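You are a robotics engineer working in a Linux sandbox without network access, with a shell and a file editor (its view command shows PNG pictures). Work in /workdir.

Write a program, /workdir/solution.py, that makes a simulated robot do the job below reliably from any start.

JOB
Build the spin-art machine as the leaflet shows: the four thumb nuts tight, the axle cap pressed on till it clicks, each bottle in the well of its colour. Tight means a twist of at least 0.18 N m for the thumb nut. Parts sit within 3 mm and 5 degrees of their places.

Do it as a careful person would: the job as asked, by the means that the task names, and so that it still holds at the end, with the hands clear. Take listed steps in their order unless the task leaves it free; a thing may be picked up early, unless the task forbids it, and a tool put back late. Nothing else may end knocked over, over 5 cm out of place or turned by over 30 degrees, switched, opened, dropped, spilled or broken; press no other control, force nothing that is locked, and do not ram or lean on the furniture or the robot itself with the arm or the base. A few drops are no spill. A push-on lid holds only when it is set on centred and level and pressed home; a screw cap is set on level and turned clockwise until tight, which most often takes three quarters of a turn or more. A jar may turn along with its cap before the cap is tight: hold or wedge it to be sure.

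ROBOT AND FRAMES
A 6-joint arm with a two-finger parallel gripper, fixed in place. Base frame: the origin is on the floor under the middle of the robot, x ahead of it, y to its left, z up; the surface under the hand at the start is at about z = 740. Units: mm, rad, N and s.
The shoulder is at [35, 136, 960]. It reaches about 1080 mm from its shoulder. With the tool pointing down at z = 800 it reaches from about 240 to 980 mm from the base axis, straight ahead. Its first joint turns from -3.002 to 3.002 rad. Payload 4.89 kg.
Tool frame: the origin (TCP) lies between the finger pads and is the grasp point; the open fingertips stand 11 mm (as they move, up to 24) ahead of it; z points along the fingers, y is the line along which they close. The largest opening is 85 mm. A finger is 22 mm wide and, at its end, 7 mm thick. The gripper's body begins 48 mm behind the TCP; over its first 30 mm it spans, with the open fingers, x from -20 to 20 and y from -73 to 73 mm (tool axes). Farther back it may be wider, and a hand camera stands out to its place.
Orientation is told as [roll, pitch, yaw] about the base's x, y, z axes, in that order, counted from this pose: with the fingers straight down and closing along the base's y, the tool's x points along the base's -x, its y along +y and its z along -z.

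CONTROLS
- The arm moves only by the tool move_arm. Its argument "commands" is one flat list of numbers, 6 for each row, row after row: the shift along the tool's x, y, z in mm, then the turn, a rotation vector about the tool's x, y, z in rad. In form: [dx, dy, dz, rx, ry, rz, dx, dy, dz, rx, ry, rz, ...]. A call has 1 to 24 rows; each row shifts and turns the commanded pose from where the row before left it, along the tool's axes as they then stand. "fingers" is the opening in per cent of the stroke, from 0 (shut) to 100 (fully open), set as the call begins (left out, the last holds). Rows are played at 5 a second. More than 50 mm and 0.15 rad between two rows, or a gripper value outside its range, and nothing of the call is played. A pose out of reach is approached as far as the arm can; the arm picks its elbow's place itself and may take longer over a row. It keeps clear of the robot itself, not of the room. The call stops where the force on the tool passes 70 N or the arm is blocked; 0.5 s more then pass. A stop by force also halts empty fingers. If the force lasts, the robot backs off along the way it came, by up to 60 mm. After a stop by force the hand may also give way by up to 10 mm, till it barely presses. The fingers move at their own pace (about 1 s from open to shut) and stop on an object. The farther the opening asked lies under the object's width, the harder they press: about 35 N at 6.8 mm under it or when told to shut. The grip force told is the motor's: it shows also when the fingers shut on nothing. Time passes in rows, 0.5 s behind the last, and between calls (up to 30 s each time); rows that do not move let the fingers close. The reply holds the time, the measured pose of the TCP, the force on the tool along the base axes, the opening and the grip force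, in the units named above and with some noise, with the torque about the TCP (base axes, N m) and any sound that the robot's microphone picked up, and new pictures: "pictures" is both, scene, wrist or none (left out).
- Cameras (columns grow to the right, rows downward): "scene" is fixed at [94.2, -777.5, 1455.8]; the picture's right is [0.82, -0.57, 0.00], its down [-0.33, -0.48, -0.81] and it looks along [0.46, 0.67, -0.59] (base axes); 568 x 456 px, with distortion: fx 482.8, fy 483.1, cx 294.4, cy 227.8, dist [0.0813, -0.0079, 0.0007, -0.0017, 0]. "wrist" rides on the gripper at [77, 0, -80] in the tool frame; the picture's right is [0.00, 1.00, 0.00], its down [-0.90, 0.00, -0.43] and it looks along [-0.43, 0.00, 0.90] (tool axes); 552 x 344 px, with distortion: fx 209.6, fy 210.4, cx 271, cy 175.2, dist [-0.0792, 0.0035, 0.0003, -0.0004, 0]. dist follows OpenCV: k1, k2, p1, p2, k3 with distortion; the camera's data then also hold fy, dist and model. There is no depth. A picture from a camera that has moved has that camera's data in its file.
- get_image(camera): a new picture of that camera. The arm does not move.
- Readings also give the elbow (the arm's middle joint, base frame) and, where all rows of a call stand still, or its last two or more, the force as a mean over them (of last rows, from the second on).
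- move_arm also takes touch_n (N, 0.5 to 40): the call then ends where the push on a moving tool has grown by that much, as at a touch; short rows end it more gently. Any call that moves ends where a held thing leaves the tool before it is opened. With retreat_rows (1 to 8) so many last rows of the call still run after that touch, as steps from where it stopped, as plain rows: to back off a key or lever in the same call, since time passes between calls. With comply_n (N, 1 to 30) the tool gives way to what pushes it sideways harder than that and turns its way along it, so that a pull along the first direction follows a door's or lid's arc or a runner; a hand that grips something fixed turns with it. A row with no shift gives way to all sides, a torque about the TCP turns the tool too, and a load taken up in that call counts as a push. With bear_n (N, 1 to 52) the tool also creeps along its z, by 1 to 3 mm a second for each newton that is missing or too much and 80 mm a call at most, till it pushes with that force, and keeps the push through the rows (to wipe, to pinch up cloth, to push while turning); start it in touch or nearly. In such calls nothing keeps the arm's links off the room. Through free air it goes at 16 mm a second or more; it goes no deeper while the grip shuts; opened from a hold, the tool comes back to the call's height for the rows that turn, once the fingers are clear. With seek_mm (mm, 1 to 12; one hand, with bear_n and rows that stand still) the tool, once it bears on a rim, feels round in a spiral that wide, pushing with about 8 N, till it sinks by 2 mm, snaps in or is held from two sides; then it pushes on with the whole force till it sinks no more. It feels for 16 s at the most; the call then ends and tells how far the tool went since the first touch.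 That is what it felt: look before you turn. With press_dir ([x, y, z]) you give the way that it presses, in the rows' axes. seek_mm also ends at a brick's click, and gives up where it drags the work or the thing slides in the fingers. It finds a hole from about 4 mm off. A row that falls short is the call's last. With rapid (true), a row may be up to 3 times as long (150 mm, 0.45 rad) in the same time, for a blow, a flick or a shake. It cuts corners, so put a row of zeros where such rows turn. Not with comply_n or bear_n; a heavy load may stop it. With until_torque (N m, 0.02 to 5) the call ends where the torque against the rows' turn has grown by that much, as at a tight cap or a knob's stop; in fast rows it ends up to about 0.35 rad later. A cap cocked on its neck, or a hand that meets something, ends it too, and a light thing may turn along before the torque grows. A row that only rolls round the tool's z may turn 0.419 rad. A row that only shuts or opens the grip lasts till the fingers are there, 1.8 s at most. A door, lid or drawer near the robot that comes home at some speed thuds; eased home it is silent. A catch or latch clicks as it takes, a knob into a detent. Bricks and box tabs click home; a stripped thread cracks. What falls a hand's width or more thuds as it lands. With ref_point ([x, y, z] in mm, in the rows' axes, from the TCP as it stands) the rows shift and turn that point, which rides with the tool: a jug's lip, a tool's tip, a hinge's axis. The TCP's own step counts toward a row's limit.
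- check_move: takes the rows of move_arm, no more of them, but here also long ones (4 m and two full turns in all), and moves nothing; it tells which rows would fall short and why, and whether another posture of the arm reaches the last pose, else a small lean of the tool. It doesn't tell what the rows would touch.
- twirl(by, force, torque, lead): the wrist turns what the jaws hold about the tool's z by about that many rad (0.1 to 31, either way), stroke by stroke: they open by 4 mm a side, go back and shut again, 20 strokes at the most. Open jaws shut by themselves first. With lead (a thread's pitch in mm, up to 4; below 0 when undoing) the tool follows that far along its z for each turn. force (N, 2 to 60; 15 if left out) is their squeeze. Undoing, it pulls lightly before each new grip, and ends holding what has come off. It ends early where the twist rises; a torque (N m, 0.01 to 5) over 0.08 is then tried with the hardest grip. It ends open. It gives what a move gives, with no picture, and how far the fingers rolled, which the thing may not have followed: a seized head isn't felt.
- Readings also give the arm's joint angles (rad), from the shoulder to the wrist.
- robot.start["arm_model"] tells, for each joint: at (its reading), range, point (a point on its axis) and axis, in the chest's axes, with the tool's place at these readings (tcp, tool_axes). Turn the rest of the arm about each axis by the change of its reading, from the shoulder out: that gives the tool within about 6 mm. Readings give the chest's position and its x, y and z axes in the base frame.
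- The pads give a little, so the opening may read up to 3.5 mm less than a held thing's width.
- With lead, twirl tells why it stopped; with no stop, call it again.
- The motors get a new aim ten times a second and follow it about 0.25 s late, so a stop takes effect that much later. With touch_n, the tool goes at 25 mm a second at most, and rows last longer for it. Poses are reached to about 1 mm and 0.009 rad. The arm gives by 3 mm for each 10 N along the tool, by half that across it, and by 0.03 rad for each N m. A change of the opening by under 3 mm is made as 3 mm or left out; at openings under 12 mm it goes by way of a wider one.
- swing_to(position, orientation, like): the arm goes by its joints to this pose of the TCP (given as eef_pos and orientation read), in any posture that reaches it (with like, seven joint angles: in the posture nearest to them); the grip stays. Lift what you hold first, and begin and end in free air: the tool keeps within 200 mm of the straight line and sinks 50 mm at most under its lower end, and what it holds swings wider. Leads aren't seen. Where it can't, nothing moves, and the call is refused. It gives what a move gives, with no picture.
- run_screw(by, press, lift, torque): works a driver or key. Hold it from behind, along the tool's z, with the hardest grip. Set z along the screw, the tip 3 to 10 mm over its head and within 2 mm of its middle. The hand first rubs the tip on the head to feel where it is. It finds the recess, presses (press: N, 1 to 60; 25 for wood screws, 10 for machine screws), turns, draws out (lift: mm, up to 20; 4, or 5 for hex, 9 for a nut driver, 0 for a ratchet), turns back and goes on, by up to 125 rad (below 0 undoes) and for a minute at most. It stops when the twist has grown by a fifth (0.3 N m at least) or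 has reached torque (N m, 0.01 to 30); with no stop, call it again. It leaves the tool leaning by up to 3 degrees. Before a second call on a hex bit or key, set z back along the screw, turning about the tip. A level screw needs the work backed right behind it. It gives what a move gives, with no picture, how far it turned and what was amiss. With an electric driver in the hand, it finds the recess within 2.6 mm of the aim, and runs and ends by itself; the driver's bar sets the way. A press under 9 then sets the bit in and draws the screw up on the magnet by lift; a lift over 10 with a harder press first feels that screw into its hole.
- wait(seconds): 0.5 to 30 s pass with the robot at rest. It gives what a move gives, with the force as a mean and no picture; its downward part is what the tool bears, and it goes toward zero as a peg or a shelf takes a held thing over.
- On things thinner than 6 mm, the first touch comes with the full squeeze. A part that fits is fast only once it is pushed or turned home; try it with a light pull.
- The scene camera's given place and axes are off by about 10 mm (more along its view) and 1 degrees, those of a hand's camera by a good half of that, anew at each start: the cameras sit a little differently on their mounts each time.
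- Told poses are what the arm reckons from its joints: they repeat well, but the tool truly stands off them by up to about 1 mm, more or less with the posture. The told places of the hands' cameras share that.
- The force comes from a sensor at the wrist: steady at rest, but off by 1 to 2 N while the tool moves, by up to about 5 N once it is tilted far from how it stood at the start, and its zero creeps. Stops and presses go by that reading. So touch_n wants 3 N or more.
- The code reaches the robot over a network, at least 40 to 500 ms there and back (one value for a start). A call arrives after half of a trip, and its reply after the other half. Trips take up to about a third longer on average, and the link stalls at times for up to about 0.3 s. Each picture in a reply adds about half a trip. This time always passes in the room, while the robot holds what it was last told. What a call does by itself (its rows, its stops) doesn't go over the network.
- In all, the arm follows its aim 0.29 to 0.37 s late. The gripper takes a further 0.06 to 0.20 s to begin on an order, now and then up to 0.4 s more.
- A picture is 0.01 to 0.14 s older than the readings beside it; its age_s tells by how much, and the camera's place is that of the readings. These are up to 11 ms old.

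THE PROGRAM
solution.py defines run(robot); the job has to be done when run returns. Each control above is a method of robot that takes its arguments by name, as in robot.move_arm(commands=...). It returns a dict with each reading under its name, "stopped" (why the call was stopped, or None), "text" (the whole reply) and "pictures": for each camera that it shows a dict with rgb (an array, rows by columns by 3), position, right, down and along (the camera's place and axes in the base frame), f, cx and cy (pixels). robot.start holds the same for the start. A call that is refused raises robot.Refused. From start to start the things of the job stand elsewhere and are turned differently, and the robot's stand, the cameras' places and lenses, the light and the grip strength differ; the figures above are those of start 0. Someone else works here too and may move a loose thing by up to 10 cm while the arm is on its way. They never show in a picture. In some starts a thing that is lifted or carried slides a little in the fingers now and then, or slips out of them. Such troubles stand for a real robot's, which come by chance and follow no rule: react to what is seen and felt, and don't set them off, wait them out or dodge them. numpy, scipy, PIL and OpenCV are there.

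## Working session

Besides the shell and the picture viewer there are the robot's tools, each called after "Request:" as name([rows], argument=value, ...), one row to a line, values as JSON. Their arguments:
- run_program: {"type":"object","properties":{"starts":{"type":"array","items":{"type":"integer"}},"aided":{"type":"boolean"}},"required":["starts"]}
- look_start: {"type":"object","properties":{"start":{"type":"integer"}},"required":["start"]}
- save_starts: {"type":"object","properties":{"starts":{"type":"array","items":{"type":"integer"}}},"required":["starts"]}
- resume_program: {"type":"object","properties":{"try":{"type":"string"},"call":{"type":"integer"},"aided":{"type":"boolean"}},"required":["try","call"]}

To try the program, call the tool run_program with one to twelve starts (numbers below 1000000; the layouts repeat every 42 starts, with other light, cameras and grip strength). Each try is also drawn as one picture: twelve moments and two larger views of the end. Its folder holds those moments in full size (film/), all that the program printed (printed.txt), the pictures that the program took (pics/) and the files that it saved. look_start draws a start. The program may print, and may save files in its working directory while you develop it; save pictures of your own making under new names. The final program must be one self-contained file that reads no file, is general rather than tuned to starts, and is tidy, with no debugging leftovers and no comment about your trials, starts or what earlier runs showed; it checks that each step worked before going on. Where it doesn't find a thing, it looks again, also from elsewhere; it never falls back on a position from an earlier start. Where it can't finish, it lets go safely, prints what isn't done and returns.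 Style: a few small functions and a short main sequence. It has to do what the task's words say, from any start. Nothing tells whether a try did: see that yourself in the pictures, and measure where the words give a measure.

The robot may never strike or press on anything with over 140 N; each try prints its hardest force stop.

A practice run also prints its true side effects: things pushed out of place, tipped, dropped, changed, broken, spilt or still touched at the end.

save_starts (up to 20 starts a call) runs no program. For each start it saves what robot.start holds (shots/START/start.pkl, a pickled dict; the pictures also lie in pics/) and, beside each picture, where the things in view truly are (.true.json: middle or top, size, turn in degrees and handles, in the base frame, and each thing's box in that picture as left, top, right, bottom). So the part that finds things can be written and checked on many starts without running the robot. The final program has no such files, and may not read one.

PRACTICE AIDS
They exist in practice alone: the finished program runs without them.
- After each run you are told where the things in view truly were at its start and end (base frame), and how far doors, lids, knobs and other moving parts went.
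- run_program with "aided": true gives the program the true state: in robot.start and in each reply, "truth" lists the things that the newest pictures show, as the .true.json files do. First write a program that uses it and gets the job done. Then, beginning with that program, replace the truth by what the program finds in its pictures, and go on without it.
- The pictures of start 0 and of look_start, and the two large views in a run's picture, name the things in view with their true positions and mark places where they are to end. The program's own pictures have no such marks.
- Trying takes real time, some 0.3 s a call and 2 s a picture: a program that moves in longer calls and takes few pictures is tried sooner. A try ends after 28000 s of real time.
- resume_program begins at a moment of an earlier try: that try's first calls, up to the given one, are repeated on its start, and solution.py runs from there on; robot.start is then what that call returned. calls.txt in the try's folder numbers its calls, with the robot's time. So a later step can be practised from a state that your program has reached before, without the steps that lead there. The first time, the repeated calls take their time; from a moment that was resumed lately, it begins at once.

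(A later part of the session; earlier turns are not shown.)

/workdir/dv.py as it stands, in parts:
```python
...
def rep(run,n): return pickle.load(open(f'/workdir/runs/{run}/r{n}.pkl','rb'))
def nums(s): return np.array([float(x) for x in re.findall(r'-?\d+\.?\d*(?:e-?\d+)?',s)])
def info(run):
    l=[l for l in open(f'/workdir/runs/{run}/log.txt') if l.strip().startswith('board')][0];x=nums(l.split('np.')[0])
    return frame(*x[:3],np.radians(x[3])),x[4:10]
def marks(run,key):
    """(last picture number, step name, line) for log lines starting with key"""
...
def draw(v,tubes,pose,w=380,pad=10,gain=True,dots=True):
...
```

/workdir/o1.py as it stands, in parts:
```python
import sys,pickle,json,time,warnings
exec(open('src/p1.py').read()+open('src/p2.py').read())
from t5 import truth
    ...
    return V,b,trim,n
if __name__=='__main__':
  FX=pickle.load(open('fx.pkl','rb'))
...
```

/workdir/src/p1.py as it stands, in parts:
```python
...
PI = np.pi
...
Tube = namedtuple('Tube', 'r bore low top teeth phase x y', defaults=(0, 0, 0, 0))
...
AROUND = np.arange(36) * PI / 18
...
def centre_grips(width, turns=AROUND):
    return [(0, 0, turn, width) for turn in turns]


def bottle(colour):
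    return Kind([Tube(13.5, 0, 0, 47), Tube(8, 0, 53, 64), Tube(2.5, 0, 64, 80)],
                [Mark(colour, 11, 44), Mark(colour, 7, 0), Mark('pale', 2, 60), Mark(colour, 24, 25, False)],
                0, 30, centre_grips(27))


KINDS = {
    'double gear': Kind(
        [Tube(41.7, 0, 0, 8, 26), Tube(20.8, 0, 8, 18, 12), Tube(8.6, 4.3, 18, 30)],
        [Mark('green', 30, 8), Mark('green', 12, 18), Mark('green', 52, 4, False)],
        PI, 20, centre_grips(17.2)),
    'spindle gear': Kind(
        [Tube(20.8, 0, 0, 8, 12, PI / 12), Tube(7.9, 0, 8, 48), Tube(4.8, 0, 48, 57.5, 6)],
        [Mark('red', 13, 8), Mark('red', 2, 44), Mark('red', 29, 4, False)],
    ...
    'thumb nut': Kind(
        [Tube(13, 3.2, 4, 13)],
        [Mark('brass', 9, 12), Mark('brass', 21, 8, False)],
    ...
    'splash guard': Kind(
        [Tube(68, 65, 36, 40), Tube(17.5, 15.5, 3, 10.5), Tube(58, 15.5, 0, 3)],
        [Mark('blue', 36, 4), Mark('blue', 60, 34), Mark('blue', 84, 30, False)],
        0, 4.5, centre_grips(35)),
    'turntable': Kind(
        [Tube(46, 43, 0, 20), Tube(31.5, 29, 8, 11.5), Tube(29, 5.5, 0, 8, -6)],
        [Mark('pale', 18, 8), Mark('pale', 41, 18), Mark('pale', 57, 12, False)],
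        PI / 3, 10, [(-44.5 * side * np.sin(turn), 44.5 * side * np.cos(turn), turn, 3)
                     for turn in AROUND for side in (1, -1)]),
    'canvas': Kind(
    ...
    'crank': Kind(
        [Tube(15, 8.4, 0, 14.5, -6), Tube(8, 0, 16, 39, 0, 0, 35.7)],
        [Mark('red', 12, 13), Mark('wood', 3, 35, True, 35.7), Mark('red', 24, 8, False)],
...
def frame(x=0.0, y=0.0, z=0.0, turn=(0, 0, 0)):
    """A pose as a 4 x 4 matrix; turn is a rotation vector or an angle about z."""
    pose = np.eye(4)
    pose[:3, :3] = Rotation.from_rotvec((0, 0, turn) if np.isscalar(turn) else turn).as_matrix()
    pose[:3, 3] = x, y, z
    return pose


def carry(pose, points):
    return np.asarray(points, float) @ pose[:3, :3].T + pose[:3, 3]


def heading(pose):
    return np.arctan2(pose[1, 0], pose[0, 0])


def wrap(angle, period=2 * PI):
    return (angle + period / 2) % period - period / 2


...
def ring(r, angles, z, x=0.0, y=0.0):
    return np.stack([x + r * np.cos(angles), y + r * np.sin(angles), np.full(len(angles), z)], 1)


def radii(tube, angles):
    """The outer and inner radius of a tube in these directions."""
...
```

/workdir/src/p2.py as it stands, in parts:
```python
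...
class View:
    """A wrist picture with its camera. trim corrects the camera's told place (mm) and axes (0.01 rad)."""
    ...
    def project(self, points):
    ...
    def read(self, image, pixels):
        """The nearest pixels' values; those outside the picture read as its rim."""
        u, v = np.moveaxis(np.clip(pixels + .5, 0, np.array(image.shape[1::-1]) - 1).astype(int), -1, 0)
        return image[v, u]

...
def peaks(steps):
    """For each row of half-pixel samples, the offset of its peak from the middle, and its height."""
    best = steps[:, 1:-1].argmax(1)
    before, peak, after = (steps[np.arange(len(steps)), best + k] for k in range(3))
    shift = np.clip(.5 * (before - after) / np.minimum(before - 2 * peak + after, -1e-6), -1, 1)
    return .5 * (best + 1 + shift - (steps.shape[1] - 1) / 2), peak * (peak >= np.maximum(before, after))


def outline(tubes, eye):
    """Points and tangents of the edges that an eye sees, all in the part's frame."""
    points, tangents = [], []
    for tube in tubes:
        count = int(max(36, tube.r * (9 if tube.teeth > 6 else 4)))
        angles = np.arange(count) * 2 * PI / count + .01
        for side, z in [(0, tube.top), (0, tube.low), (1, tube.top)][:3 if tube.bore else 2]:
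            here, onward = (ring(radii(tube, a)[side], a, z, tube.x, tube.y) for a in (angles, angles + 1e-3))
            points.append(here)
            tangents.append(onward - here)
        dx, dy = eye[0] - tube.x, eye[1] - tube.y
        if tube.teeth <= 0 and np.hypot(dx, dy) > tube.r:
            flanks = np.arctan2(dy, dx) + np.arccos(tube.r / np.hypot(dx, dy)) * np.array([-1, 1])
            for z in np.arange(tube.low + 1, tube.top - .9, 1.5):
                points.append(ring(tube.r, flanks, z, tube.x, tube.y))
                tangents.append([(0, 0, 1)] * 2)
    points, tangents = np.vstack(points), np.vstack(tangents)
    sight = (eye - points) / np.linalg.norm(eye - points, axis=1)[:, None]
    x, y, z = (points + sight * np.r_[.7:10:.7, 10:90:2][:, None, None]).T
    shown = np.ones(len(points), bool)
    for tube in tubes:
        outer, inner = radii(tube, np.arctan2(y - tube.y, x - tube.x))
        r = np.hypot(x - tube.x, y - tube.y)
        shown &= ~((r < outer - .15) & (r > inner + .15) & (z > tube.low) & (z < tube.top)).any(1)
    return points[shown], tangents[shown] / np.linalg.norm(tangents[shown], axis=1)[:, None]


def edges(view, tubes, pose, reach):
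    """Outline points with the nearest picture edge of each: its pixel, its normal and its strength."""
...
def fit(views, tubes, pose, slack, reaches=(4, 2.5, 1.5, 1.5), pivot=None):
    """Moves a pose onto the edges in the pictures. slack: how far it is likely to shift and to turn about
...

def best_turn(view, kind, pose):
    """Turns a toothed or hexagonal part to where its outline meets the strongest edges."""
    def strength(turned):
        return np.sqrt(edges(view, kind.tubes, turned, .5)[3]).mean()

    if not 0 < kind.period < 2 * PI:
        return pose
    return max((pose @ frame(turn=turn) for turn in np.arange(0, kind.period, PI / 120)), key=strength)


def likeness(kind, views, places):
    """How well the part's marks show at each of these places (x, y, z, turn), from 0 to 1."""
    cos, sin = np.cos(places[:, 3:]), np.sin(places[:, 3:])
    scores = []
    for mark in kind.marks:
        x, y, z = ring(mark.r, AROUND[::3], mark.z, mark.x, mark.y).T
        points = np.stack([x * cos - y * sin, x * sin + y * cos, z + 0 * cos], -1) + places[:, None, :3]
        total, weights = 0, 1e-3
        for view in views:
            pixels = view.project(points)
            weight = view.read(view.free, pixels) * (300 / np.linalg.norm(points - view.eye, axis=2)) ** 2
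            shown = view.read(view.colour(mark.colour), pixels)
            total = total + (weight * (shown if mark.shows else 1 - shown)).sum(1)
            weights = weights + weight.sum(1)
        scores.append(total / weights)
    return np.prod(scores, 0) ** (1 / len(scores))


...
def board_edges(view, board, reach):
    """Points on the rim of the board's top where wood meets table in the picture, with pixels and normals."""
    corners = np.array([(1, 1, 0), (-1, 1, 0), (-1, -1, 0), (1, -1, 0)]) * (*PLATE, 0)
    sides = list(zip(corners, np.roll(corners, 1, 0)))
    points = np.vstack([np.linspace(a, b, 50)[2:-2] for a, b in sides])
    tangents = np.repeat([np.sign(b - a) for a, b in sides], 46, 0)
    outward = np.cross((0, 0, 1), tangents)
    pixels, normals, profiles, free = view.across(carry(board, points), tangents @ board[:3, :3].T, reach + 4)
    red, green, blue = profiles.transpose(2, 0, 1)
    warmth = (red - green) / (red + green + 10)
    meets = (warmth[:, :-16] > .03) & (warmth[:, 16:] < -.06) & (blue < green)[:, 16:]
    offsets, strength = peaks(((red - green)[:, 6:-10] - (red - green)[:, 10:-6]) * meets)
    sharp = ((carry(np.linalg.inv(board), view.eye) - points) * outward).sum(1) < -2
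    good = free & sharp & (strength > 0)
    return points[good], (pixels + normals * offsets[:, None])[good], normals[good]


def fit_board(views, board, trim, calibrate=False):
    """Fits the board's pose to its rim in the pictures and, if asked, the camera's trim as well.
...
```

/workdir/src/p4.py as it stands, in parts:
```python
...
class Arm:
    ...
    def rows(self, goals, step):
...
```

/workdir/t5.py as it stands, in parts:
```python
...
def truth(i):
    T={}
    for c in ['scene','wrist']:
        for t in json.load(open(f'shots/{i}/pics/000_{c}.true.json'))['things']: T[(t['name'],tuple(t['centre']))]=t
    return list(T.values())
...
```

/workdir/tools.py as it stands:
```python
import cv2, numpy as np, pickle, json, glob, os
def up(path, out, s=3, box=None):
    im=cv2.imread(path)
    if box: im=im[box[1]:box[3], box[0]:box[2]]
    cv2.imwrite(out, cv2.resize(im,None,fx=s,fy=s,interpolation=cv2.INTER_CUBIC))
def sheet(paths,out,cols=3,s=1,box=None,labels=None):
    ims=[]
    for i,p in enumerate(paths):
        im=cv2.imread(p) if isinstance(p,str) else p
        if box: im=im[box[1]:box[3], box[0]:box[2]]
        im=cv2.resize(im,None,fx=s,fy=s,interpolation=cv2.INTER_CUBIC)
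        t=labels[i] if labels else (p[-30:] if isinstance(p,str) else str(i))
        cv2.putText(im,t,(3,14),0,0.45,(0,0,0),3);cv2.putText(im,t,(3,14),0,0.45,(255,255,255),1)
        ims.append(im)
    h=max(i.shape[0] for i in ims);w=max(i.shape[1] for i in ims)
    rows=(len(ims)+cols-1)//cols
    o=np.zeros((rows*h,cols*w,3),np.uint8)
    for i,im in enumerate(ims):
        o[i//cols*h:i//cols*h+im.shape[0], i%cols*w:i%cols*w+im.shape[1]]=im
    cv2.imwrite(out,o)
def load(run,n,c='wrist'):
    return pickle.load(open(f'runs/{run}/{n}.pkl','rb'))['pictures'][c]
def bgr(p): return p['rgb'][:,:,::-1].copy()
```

View /workdir/v/a.png

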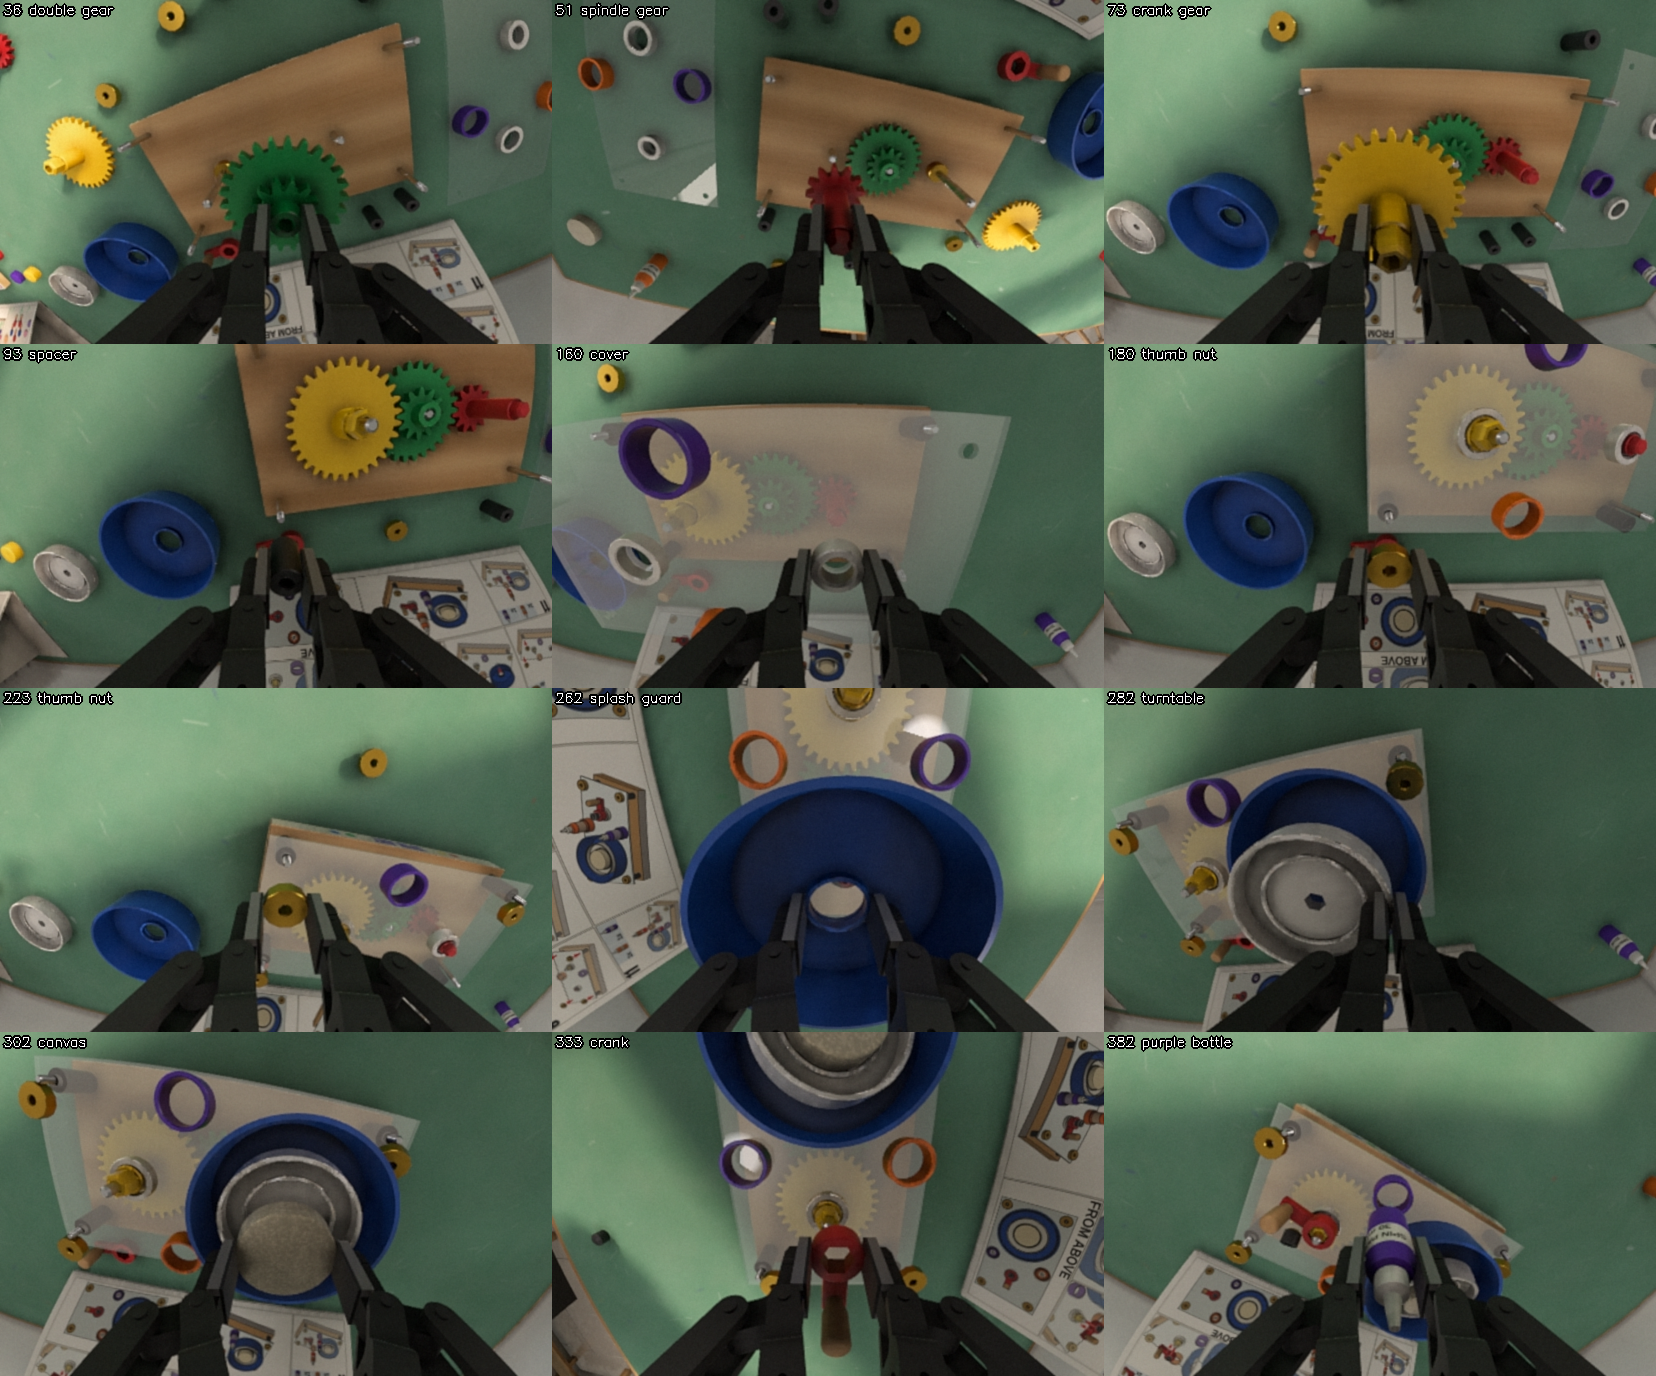

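```bash
cd /workdir && cat > o8.py <<'E'
from dv import *
def pairs(runs,name):
    out=[]
    for run in runs:
        b,trim=info(run);F=marks(run,'fit')
        for n,nm,t in marks(run,'close'):
            if nm!=name: continue
            n0,_,t0=[f for f in F if f[0]<n][-1];f=nums(t0)
            out.append(([View(rep(run,n0),trim),View(rep(run,n),trim)],frame(*f[:3],np.radians(f[3]))))
    return out
def measure(name,prs,tubes=None,xy=False):
    tubes=tubes or KINDS[name].tubes;rows={}
    for V,pose in prs:
        pose,sh=fit(V,tubes,pose,(1,1,1,0,0,.03));print('z',pose[2,3].round(2),'share',round(sh,2),end='; ')
        for v in V:
            P,uv,n,s=edges(v,tubes,pose,2)
            m=((v.project(carry(pose,P))-uv)*n).sum(1)
            for k,t in enumerate(tubes):
                d=P[:,:2]-(t.x,t.y);a=np.arctan2(d[:,1],d[:,0]);r=np.hypot(*d.T);ro,ri=radii(t,a)
                for lab,rr,z in(('top',ro,t.top),('low',ro,t.low),('bore',ri,t.top)):
                    g=(abs(r-rr)<.01)&(abs(P[:,2]-z)<.01)&(s>.3)
                    if g.sum()<4: continue
                    J=[((v.project(carry(pose,P[g]+e))-v.project(carry(pose,P[g])))*n[g]).sum(1) for e in(np.c_[d[g]/r[g,None],0*r[g]],(0,0,1),(1,0,0),(0,1,0))]
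                    rows.setdefault((k,lab),[]).append(np.c_[np.array(J).T,m[g]])
    print()
    for (k,lab),R in sorted(rows.items()):
        R=np.vstack(R);c=4 if xy else 2
        o=least_squares(lambda x:np.r_[R[:,:c]@x+R[:,4],.5*x],np.zeros(c),loss='cauchy',f_scale=.4)
        print('  ',name,k,lab,tubes[k][:4],'n',len(R),'dr,dz',o.x,'res',np.median(abs(o.fun)).round(2))
    return [draw(v,tubes,pose) for v in V]
if __name__=='__main__':
    ims=[]
    for name in eval(sys.argv[2]): ims+=measure(name,pairs(eval(sys.argv[1]),name),xy=name in('cover','crank'))
    sheet(ims,'v/a.png',4)
E
python o8.py "['011_start0']" "['spindle gear','cover','splash guard','turntable','purple bottle','axle cap','thumb nut','crank']"
```

```text
z 741.41 share 0.53; 
   spindle gear 0 low (20.8, 0, 0, 8) n 120 dr,dz [-0.47  0.91] res 0.61
   spindle gear 0 top (20.8, 0, 0, 8) n 243 dr,dz [ 0.25 -0.08] res 0.5
   spindle gear 1 low (7.9, 0, 8, 48) n 22 dr,dz [-0.07  0.38] res 0.36
   spindle gear 1 top (7.9, 0, 8, 48) n 47 dr,dz [-0.23  1.16] res 0.27
   spindle gear 2 low (4.8, 0, 48, 57.5) n 30 dr,dz [0.01 0.2 ] res 0.55
   spindle gear 2 top (4.8, 0, 48, 57.5) n 51 dr,dz [-0.06 -0.44] res 0.78
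z 742.26 share 0.59; 
   cover 0 bore (17, 14.2, 4, 20) n 126 dr,dz [-0.08 -0.69 -0.21 -0.33] res 0.18
   cover 0 low (17, 14.2, 4, 20) n 64 dr,dz [ 0.48 -0.55  0.62 -0.11] res 0.12
   cover 0 top (17, 14.2, 4, 20) n 114 dr,dz [ 0.29  0.05 -0.44 -0.32] res 0.19
   cover 1 bore (17, 14.2, 4, 20) n 58 dr,dz [-0.28  0.07 -0.85  0.42] res 0.14
   cover 1 low (17, 14.2, 4, 20) n 32 dr,dz [-0.42  0.09 -0.5   1.28] res 0.08
   cover 1 top (17, 14.2, 4, 20) n 38 dr,dz [-1.15 -1.44 -0.51 -0.2 ] res 0.16
   cover 2 bore (17, 11.8, 4, 13.3) n 136 dr,dz [-0.2  -0.34  0.75  0.59] res 0.17
   cover 2 low (17, 11.8, 4, 13.3) n 18 dr,dz [-0.38  0.86  0.35  0.08] res 0.17
   cover 2 top (17, 11.8, 4, 13.3) n 136 dr,dz [0.09 0.38 0.35 0.31] res 0.19
   cover 3 bore (14.8, 8.6, 4, 15) n 117 dr,dz [ 0.03 -0.67  0.33  0.09] res 0.15
   cover 3 low (14.8, 8.6, 4, 15) n 25 dr,dz [-0.38 -0.31  0.76  0.11] res 0.29
   cover 3 top (14.8, 8.6, 4, 15) n 111 dr,dz [ 0.28  0.43  0.5  -0.31] res 0.22
z 739.82 share 0.34; 
   splash guard 0 bore (68, 65, 36, 40) n 180 dr,dz [ 0.76 -2.06] res 0.62
   splash guard 0 low (68, 65, 36, 40) n 92 dr,dz [0.05 3.91] res 0.24
   splash guard 0 top (68, 65, 36, 40) n 280 dr,dz [ 0.04 -0.27] res 0.34
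   splash guard 1 bore (17.5, 15.5, 3, 10.5) n 81 dr,dz [ 0.03 -1.36] res 0.56
   splash guard 1 low (17.5, 15.5, 3, 10.5) n 57 dr,dz [-0.64  0.17] res 0.65
   splash guard 1 top (17.5, 15.5, 3, 10.5) n 110 dr,dz [0.21 0.55] res 0.66
   splash guard 2 bore (58, 15.5, 0, 3) n 213 dr,dz [ 0.72 -0.24] res 0.38
   splash guard 2 low (58, 15.5, 0, 3) n 47 dr,dz [0.58 0.27] res 1.09
   splash guard 2 top (58, 15.5, 0, 3) n 163 dr,dz [0.09 2.54] res 0.79
z 742.48 share 0.71; 
   turntable 0 bore (46, 43, 0, 20) n 209 dr,dz [-0.03 -0.42] res 0.23
   turntable 0 low (46, 43, 0, 20) n 121 dr,dz [0.17 0.8 ] res 0.15
   turntable 0 top (46, 43, 0, 20) n 268 dr,dz [ 0.24 -0.33] res 0.23
   turntable 1 bore (31.5, 29, 8, 11.5) n 126 dr,dz [ 0.23 -0.68] res 0.52
   turntable 1 low (31.5, 29, 8, 11.5) n 61 dr,dz [-0.21  3.26] res 0.62
   turntable 1 top (31.5, 29, 8, 11.5) n 183 dr,dz [-0.13  0.06] res 0.3
   turntable 2 bore (29, 5.5, 0, 8) n 232 dr,dz [-0.22  0.52] res 0.23
   turntable 2 low (29, 5.5, 0, 8) n 12 dr,dz [0.44 3.7 ] res 0.13
   turntable 2 top (29, 5.5, 0, 8) n 70 dr,dz [0.51 1.41] res 0.32
z 741.92 share 0.56; 
   purple bottle 0 low (13.5, 0, 0, 47) n 50 dr,dz [-0.02  0.77] res 0.18
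   purple bottle 0 top (13.5, 0, 0, 47) n 50 dr,dz [ 0.02 -2.2 ] res 0.8
   purple bottle 1 low (8, 0, 53, 64) n 38 dr,dz [0.39 0.84] res 0.15
   purple bottle 1 top (8, 0, 53, 64) n 57 dr,dz [-0.01  0.13] res 0.38
   purple bottle 2 low (2.5, 0, 64, 80) n 17 dr,dz [1.27 0.98] res 0.24
   purple bottle 2 top (2.5, 0, 64, 80) n 71 dr,dz [-0.34  0.19] res 0.27
z 740.53 share 0.9; z 741.56 share 0.78; 
   axle cap 0 low (8.8, 0, 0, 13) n 65 dr,dz [-0.25  0.01] res 0.22
   axle cap 0 top (8.8, 0, 0, 13) n 126 dr,dz [ 0.13 -0.36] res 0.23
z 741.83 share 0.75; z 740.85 share 0.77; z 741.34 share 0.77; z 740.76 share 0.66; z 741.53 share 0.64; 
   thumb nut 0 bore (13, 3.2, 4, 13) n 516 dr,dz [-0.11 -0.31] res 0.41
   thumb nut 0 low (13, 3.2, 4, 13) n 220 dr,dz [-0.21  1.08] res 0.29
   thumb nut 0 top (13, 3.2, 4, 13) n 474 dr,dz [-0.03  0.04] res 0.32
z 741.5 share 0.75; z 741.41 share 0.64; 
   crank 0 bore (15, 8.4, 0, 14.5) n 233 dr,dz [-0.42  0.35  0.06  0.01] res 0.26
   crank 0 low (15, 8.4, 0, 14.5) n 100 dr,dz [ 0.07  3.04 -0.6  -0.11] res 0.23
   crank 0 top (15, 8.4, 0, 14.5) n 209 dr,dz [ 0.15 -0.12 -0.19 -0.02] res 0.32
   crank 1 low (8, 0, 16, 39) n 38 dr,dz [-0.36  0.29 -0.46 -0.13] res 0.2
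   crank 1 top (8, 0, 16, 39) n 140 dr,dz [-0.02 -0.56  0.23  0.07] res 0.58
```

View /workdir/v/a.png

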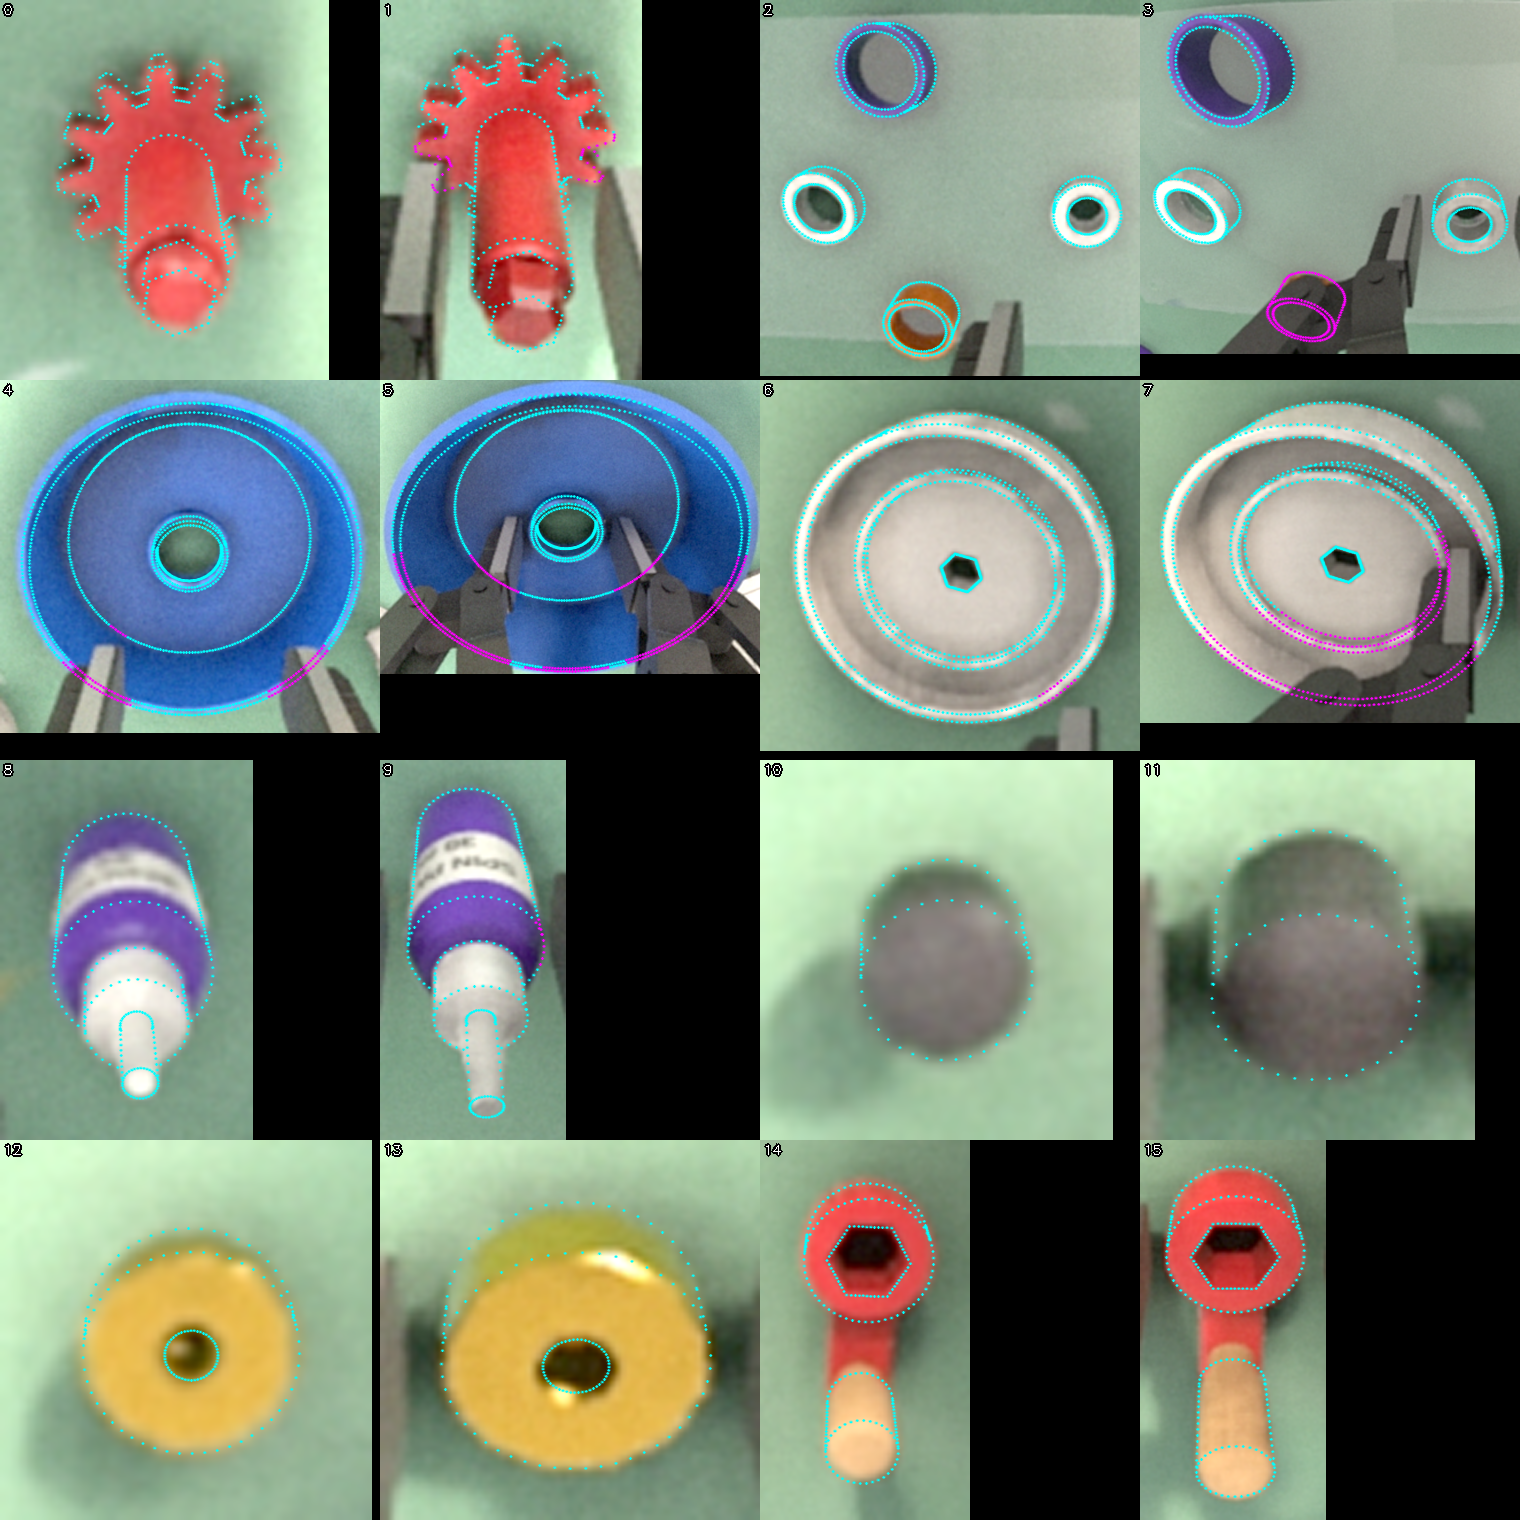

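```bash
cd /workdir && python - <<'E'
s=open('src/p1.py').read()
s=s.replace("[Tube(68, 65, 36, 40), Tube(17.5, 15.5, 3, 10.5), Tube(58, 15.5, 0, 3)]","[Tube(68, 65.3, 39.9, 40), Tube(18.2, 16, 3, 10)]").replace("centre_grips(35)","centre_grips(36.5)")
s=s.replace("[Tube(46, 43, 0, 20), Tube(31.5, 29, 8, 11.5), Tube(29, 5.5, 0, 8, -6)]","[Tube(46, 43, 1, 20), Tube(31.5, 29, 11.4, 11.5), Tube(29, 5.3, 8.4, 8.5, -6)]").replace("turn, 3)\n","turn, 3.5)\n")
s=s.replace("Tube(15, 8.4, 0, 14.5, -6)","Tube(15, 8.1, 3, 14.5, -6)").replace("[Tube(13, 3.2, 4, 13)]","[Tube(13, 3.2, 5, 13)]")
s=s.replace("[Tube(13.5, 0, 0, 47), Tube(8, 0, 53, 64), Tube(2.5, 0, 64, 80)]","[Tube(13.5, 0, .8, 45), Tube(8.2, 0, 53.5, 64), Tube(2.5, 0, 65, 80)]")
s=s.replace("Tube(7.9, 0, 8, 48), Tube(4.8, 0, 48, 57.5, 6)","Tube(7.9, 0, 8, 48), Tube(4.8, 0, 48, 57, 6)")
open('src/p1.py','w').write(s)
s=open('src/p2.py').read()
s=s.replace("count = int(max(36, tube.r * (9 if tube.teeth > 6 else 4)))","count = 14 * tube.teeth if tube.teeth > 6 else 6 * int(max(6, tube.r * .7))")
a=s.index("        dx, dy = eye[0] - tube.x");b=s.index("    points, tangents = np.vstack(points)")
s=s[:a]+'''        dx, dy = eye[0] - tube.x, eye[1] - tube.y
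        if tube.teeth == 6:
            flanks = tube.phase + AROUND[3::6]
        elif tube.teeth <= 0 and np.hypot(dx, dy) > tube.r:
            flanks = np.arctan2(dy, dx) + np.arccos(tube.r / np.hypot(dx, dy)) * np.array([-1, 1])
        else:
            continue
        for z in np.arange(tube.low + 1, tube.top - .9, 1.2):
            points.append(ring(radii(tube, flanks)[0], flanks, z, tube.x, tube.y))
            tangents.append([(0, 0, 1)] * len(flanks))
'''+s[b:]
a=s.index("def best_turn");b=s.index("def likeness")
s=s[:a]+'''def best_turn(views, kind, pose):
    """Turns a toothed or hexagonal part to where its outline meets the strongest edges."""
    def strength(turned):
        return sum(np.sqrt(edges(view, kind.tubes, turned, .5)[3]).sum() for view in views)

    if not 0 < kind.period < 2 * PI:
        return pose
    pitch = 2 * PI / max(kind.tubes[0].teeth, 6)
    pose = max((pose @ frame(turn=turn) for turn in np.arange(12) * pitch / 12), key=strength)
    pose = fit(views, kind.tubes, pose, (1, 1, 0, 0, 0, .05), (1.5, 1.5))[0]
    DEBUG[:] = [strength(pose @ frame(turn=turn)) for turn in np.arange(0, kind.period - .01, pitch)]
    return max((pose @ frame(turn=turn) for turn in np.arange(0, kind.period - .01, pitch)), key=strength)


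DEBUG = []


'''+s[b:]
s=s.replace("""    meets = (warmth[:, :-16] > .03) & (warmth[:, 16:] < -.06) & (blue < green)[:, 16:]
    offsets, strength = peaks(((red - green)[:, 6:-10] - (red - green)[:, 10:-6]) * meets)
""","""    inner, outer = warmth[:, :-16], warmth[:, 16:]
    meets = (inner > .01) & (inner < .25) & (outer < np.minimum(inner - .06, 0)) & (blue < green + 4)[:, 16:]
    offsets, strength = peaks(((red - green)[:, 6:-10] - (red - green)[:, 10:-6]) * meets)
""")
s=s.replace("""    red, green, blue = profiles.transpose(2, 0, 1)
""","""    flipped = ((view.project(carry(board, points + outward)) - pixels) * normals).sum(1) < 0
    assert not flipped[free].any()
    red, green, blue = profiles.transpose(2, 0, 1)
""")
open('src/p2.py','w').write(s)
E
cat > o9.py <<'E'
from o8 import *
from t5 import truth
for run in sys.argv[1:]:
  T={t['name']:t for t in truth(int(run.split('start')[1])%42)}
  for name in ('double gear','spindle gear','crank gear','turntable'):
    for V,pose in pairs([run],name)[:1]:
        K=KINDS[name]
        for W in (V[:1],V[1:],V):
            p=best_turn(W,K,fit(V,K.tubes,pose,(1,1,1,0,0,.03))[0]);d=np.array(DEBUG)
            print(name if W==V[:1] else '','err %.1f'%np.degrees(wrap(heading(p)-np.radians(T[name]['yaw']),K.period)),np.sort(d-d.max())[::-1][1:3].round(1),end='; ')
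        print()
E
python o9.py 011_start0; cat > o10.py <<'E'
from dv import *
run='011_start0';b,trim=info(run)
for n,name,t in marks(run,'after')+marks(run,'in hand'):
    v=View(rep(run,n),trim);B,_,k=fit_board([v],b,trim);print(n,name,B[:2,3],np.degrees(heading(B)).round(2),k,end=' | ')
E
python o10.py
```

```text
double gear err 0.4 [-29.3 -32.3];  err 0.4 [-20.1 -27.8];  err 0.4 [-52.2 -58.7]; 
spindle gear err -0.3 [-2.9];  err 0.0 [-8.6];  err -0.2 [-22.1]; 
crank gear err 0.2 [-4.2 -7.8];  err 0.3 [-19.  -19.7];  err -23.7 [ -8.2 -16.9]; 
turntable err 5.3 [];  err 0.8 [];  err 0.5 []; 
42 double gear [608.68  40.2 ] -90.05 149 | 64 spindle gear [608.45  41.24] -89.82 143 | 85 crank gear [607.15  40.63] -90.09 161 | 104 spacer [606.68  40.53] -90.1 89 | 119 spacer [603.23  43.16] -89.54 62 | 136 spacer [603.6   43.43] -89.5 86 | 152 spacer [603.88  42.87] -89.5 118 | 172 cover [602.74  43.08] -89.21 108 | 187 thumb nut [603.5   42.68] -89.6 97 | 215 thumb nut [602.62  44.  ] -89.32 51 | 232 thumb nut [603.15  43.36] -88.75 32 | 252 thumb nut [604.92  41.85] -89.46 55 | 273 splash guard [604.14  39.66] -89.68 8 | 294 turntable [602.75  44.75] -89.06 75 | 314 canvas [602.26  43.9 ] -88.64 61 | 345 crank [604.49  43.71] -89.84 28 | 374 axle cap [603.8   42.14] -89.28 52 | 389 purple bottle [604.32  43.45] -89.53 23 | 36 double gear [608.55  39.7 ] -90.03 144 | 51 spindle gear [609.09  40.38] -90.01 155 | 73 crank gear [607.86  40.99] -89.78 146 | 93 spacer [606.79  40.85] -90.12 122 | 112 spacer [606.54  40.5 ] -90.46 59 | 127 spacer [603.4   43.11] -89.54 68 | 144 spacer [604.2   42.98] -89.45 138 | 160 cover [603.53  43.44] -89.51 100 | 180 thumb nut [603.11  42.29] -89.46 76 | 205 thumb nut [604.9   44.89] -92.16 38 | 223 thumb nut [603.4  43.5] -89.18 32 | 241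 thumb nut [604.57  42.48] -89.29 60 | 262 splash guard [610.43  47.9 ] -94.56 3 | 282 turntable [604.39  44.92] -89.21 59 | 302 canvas [602.61  44.01] -88.94 62 | 333 crank [604.12  18.44] -89.27 23 | 363 axle cap [603.62  42.25] -89.28 62 | 382 purple bottle [605.04  43.17] -89.75 44 | 
```

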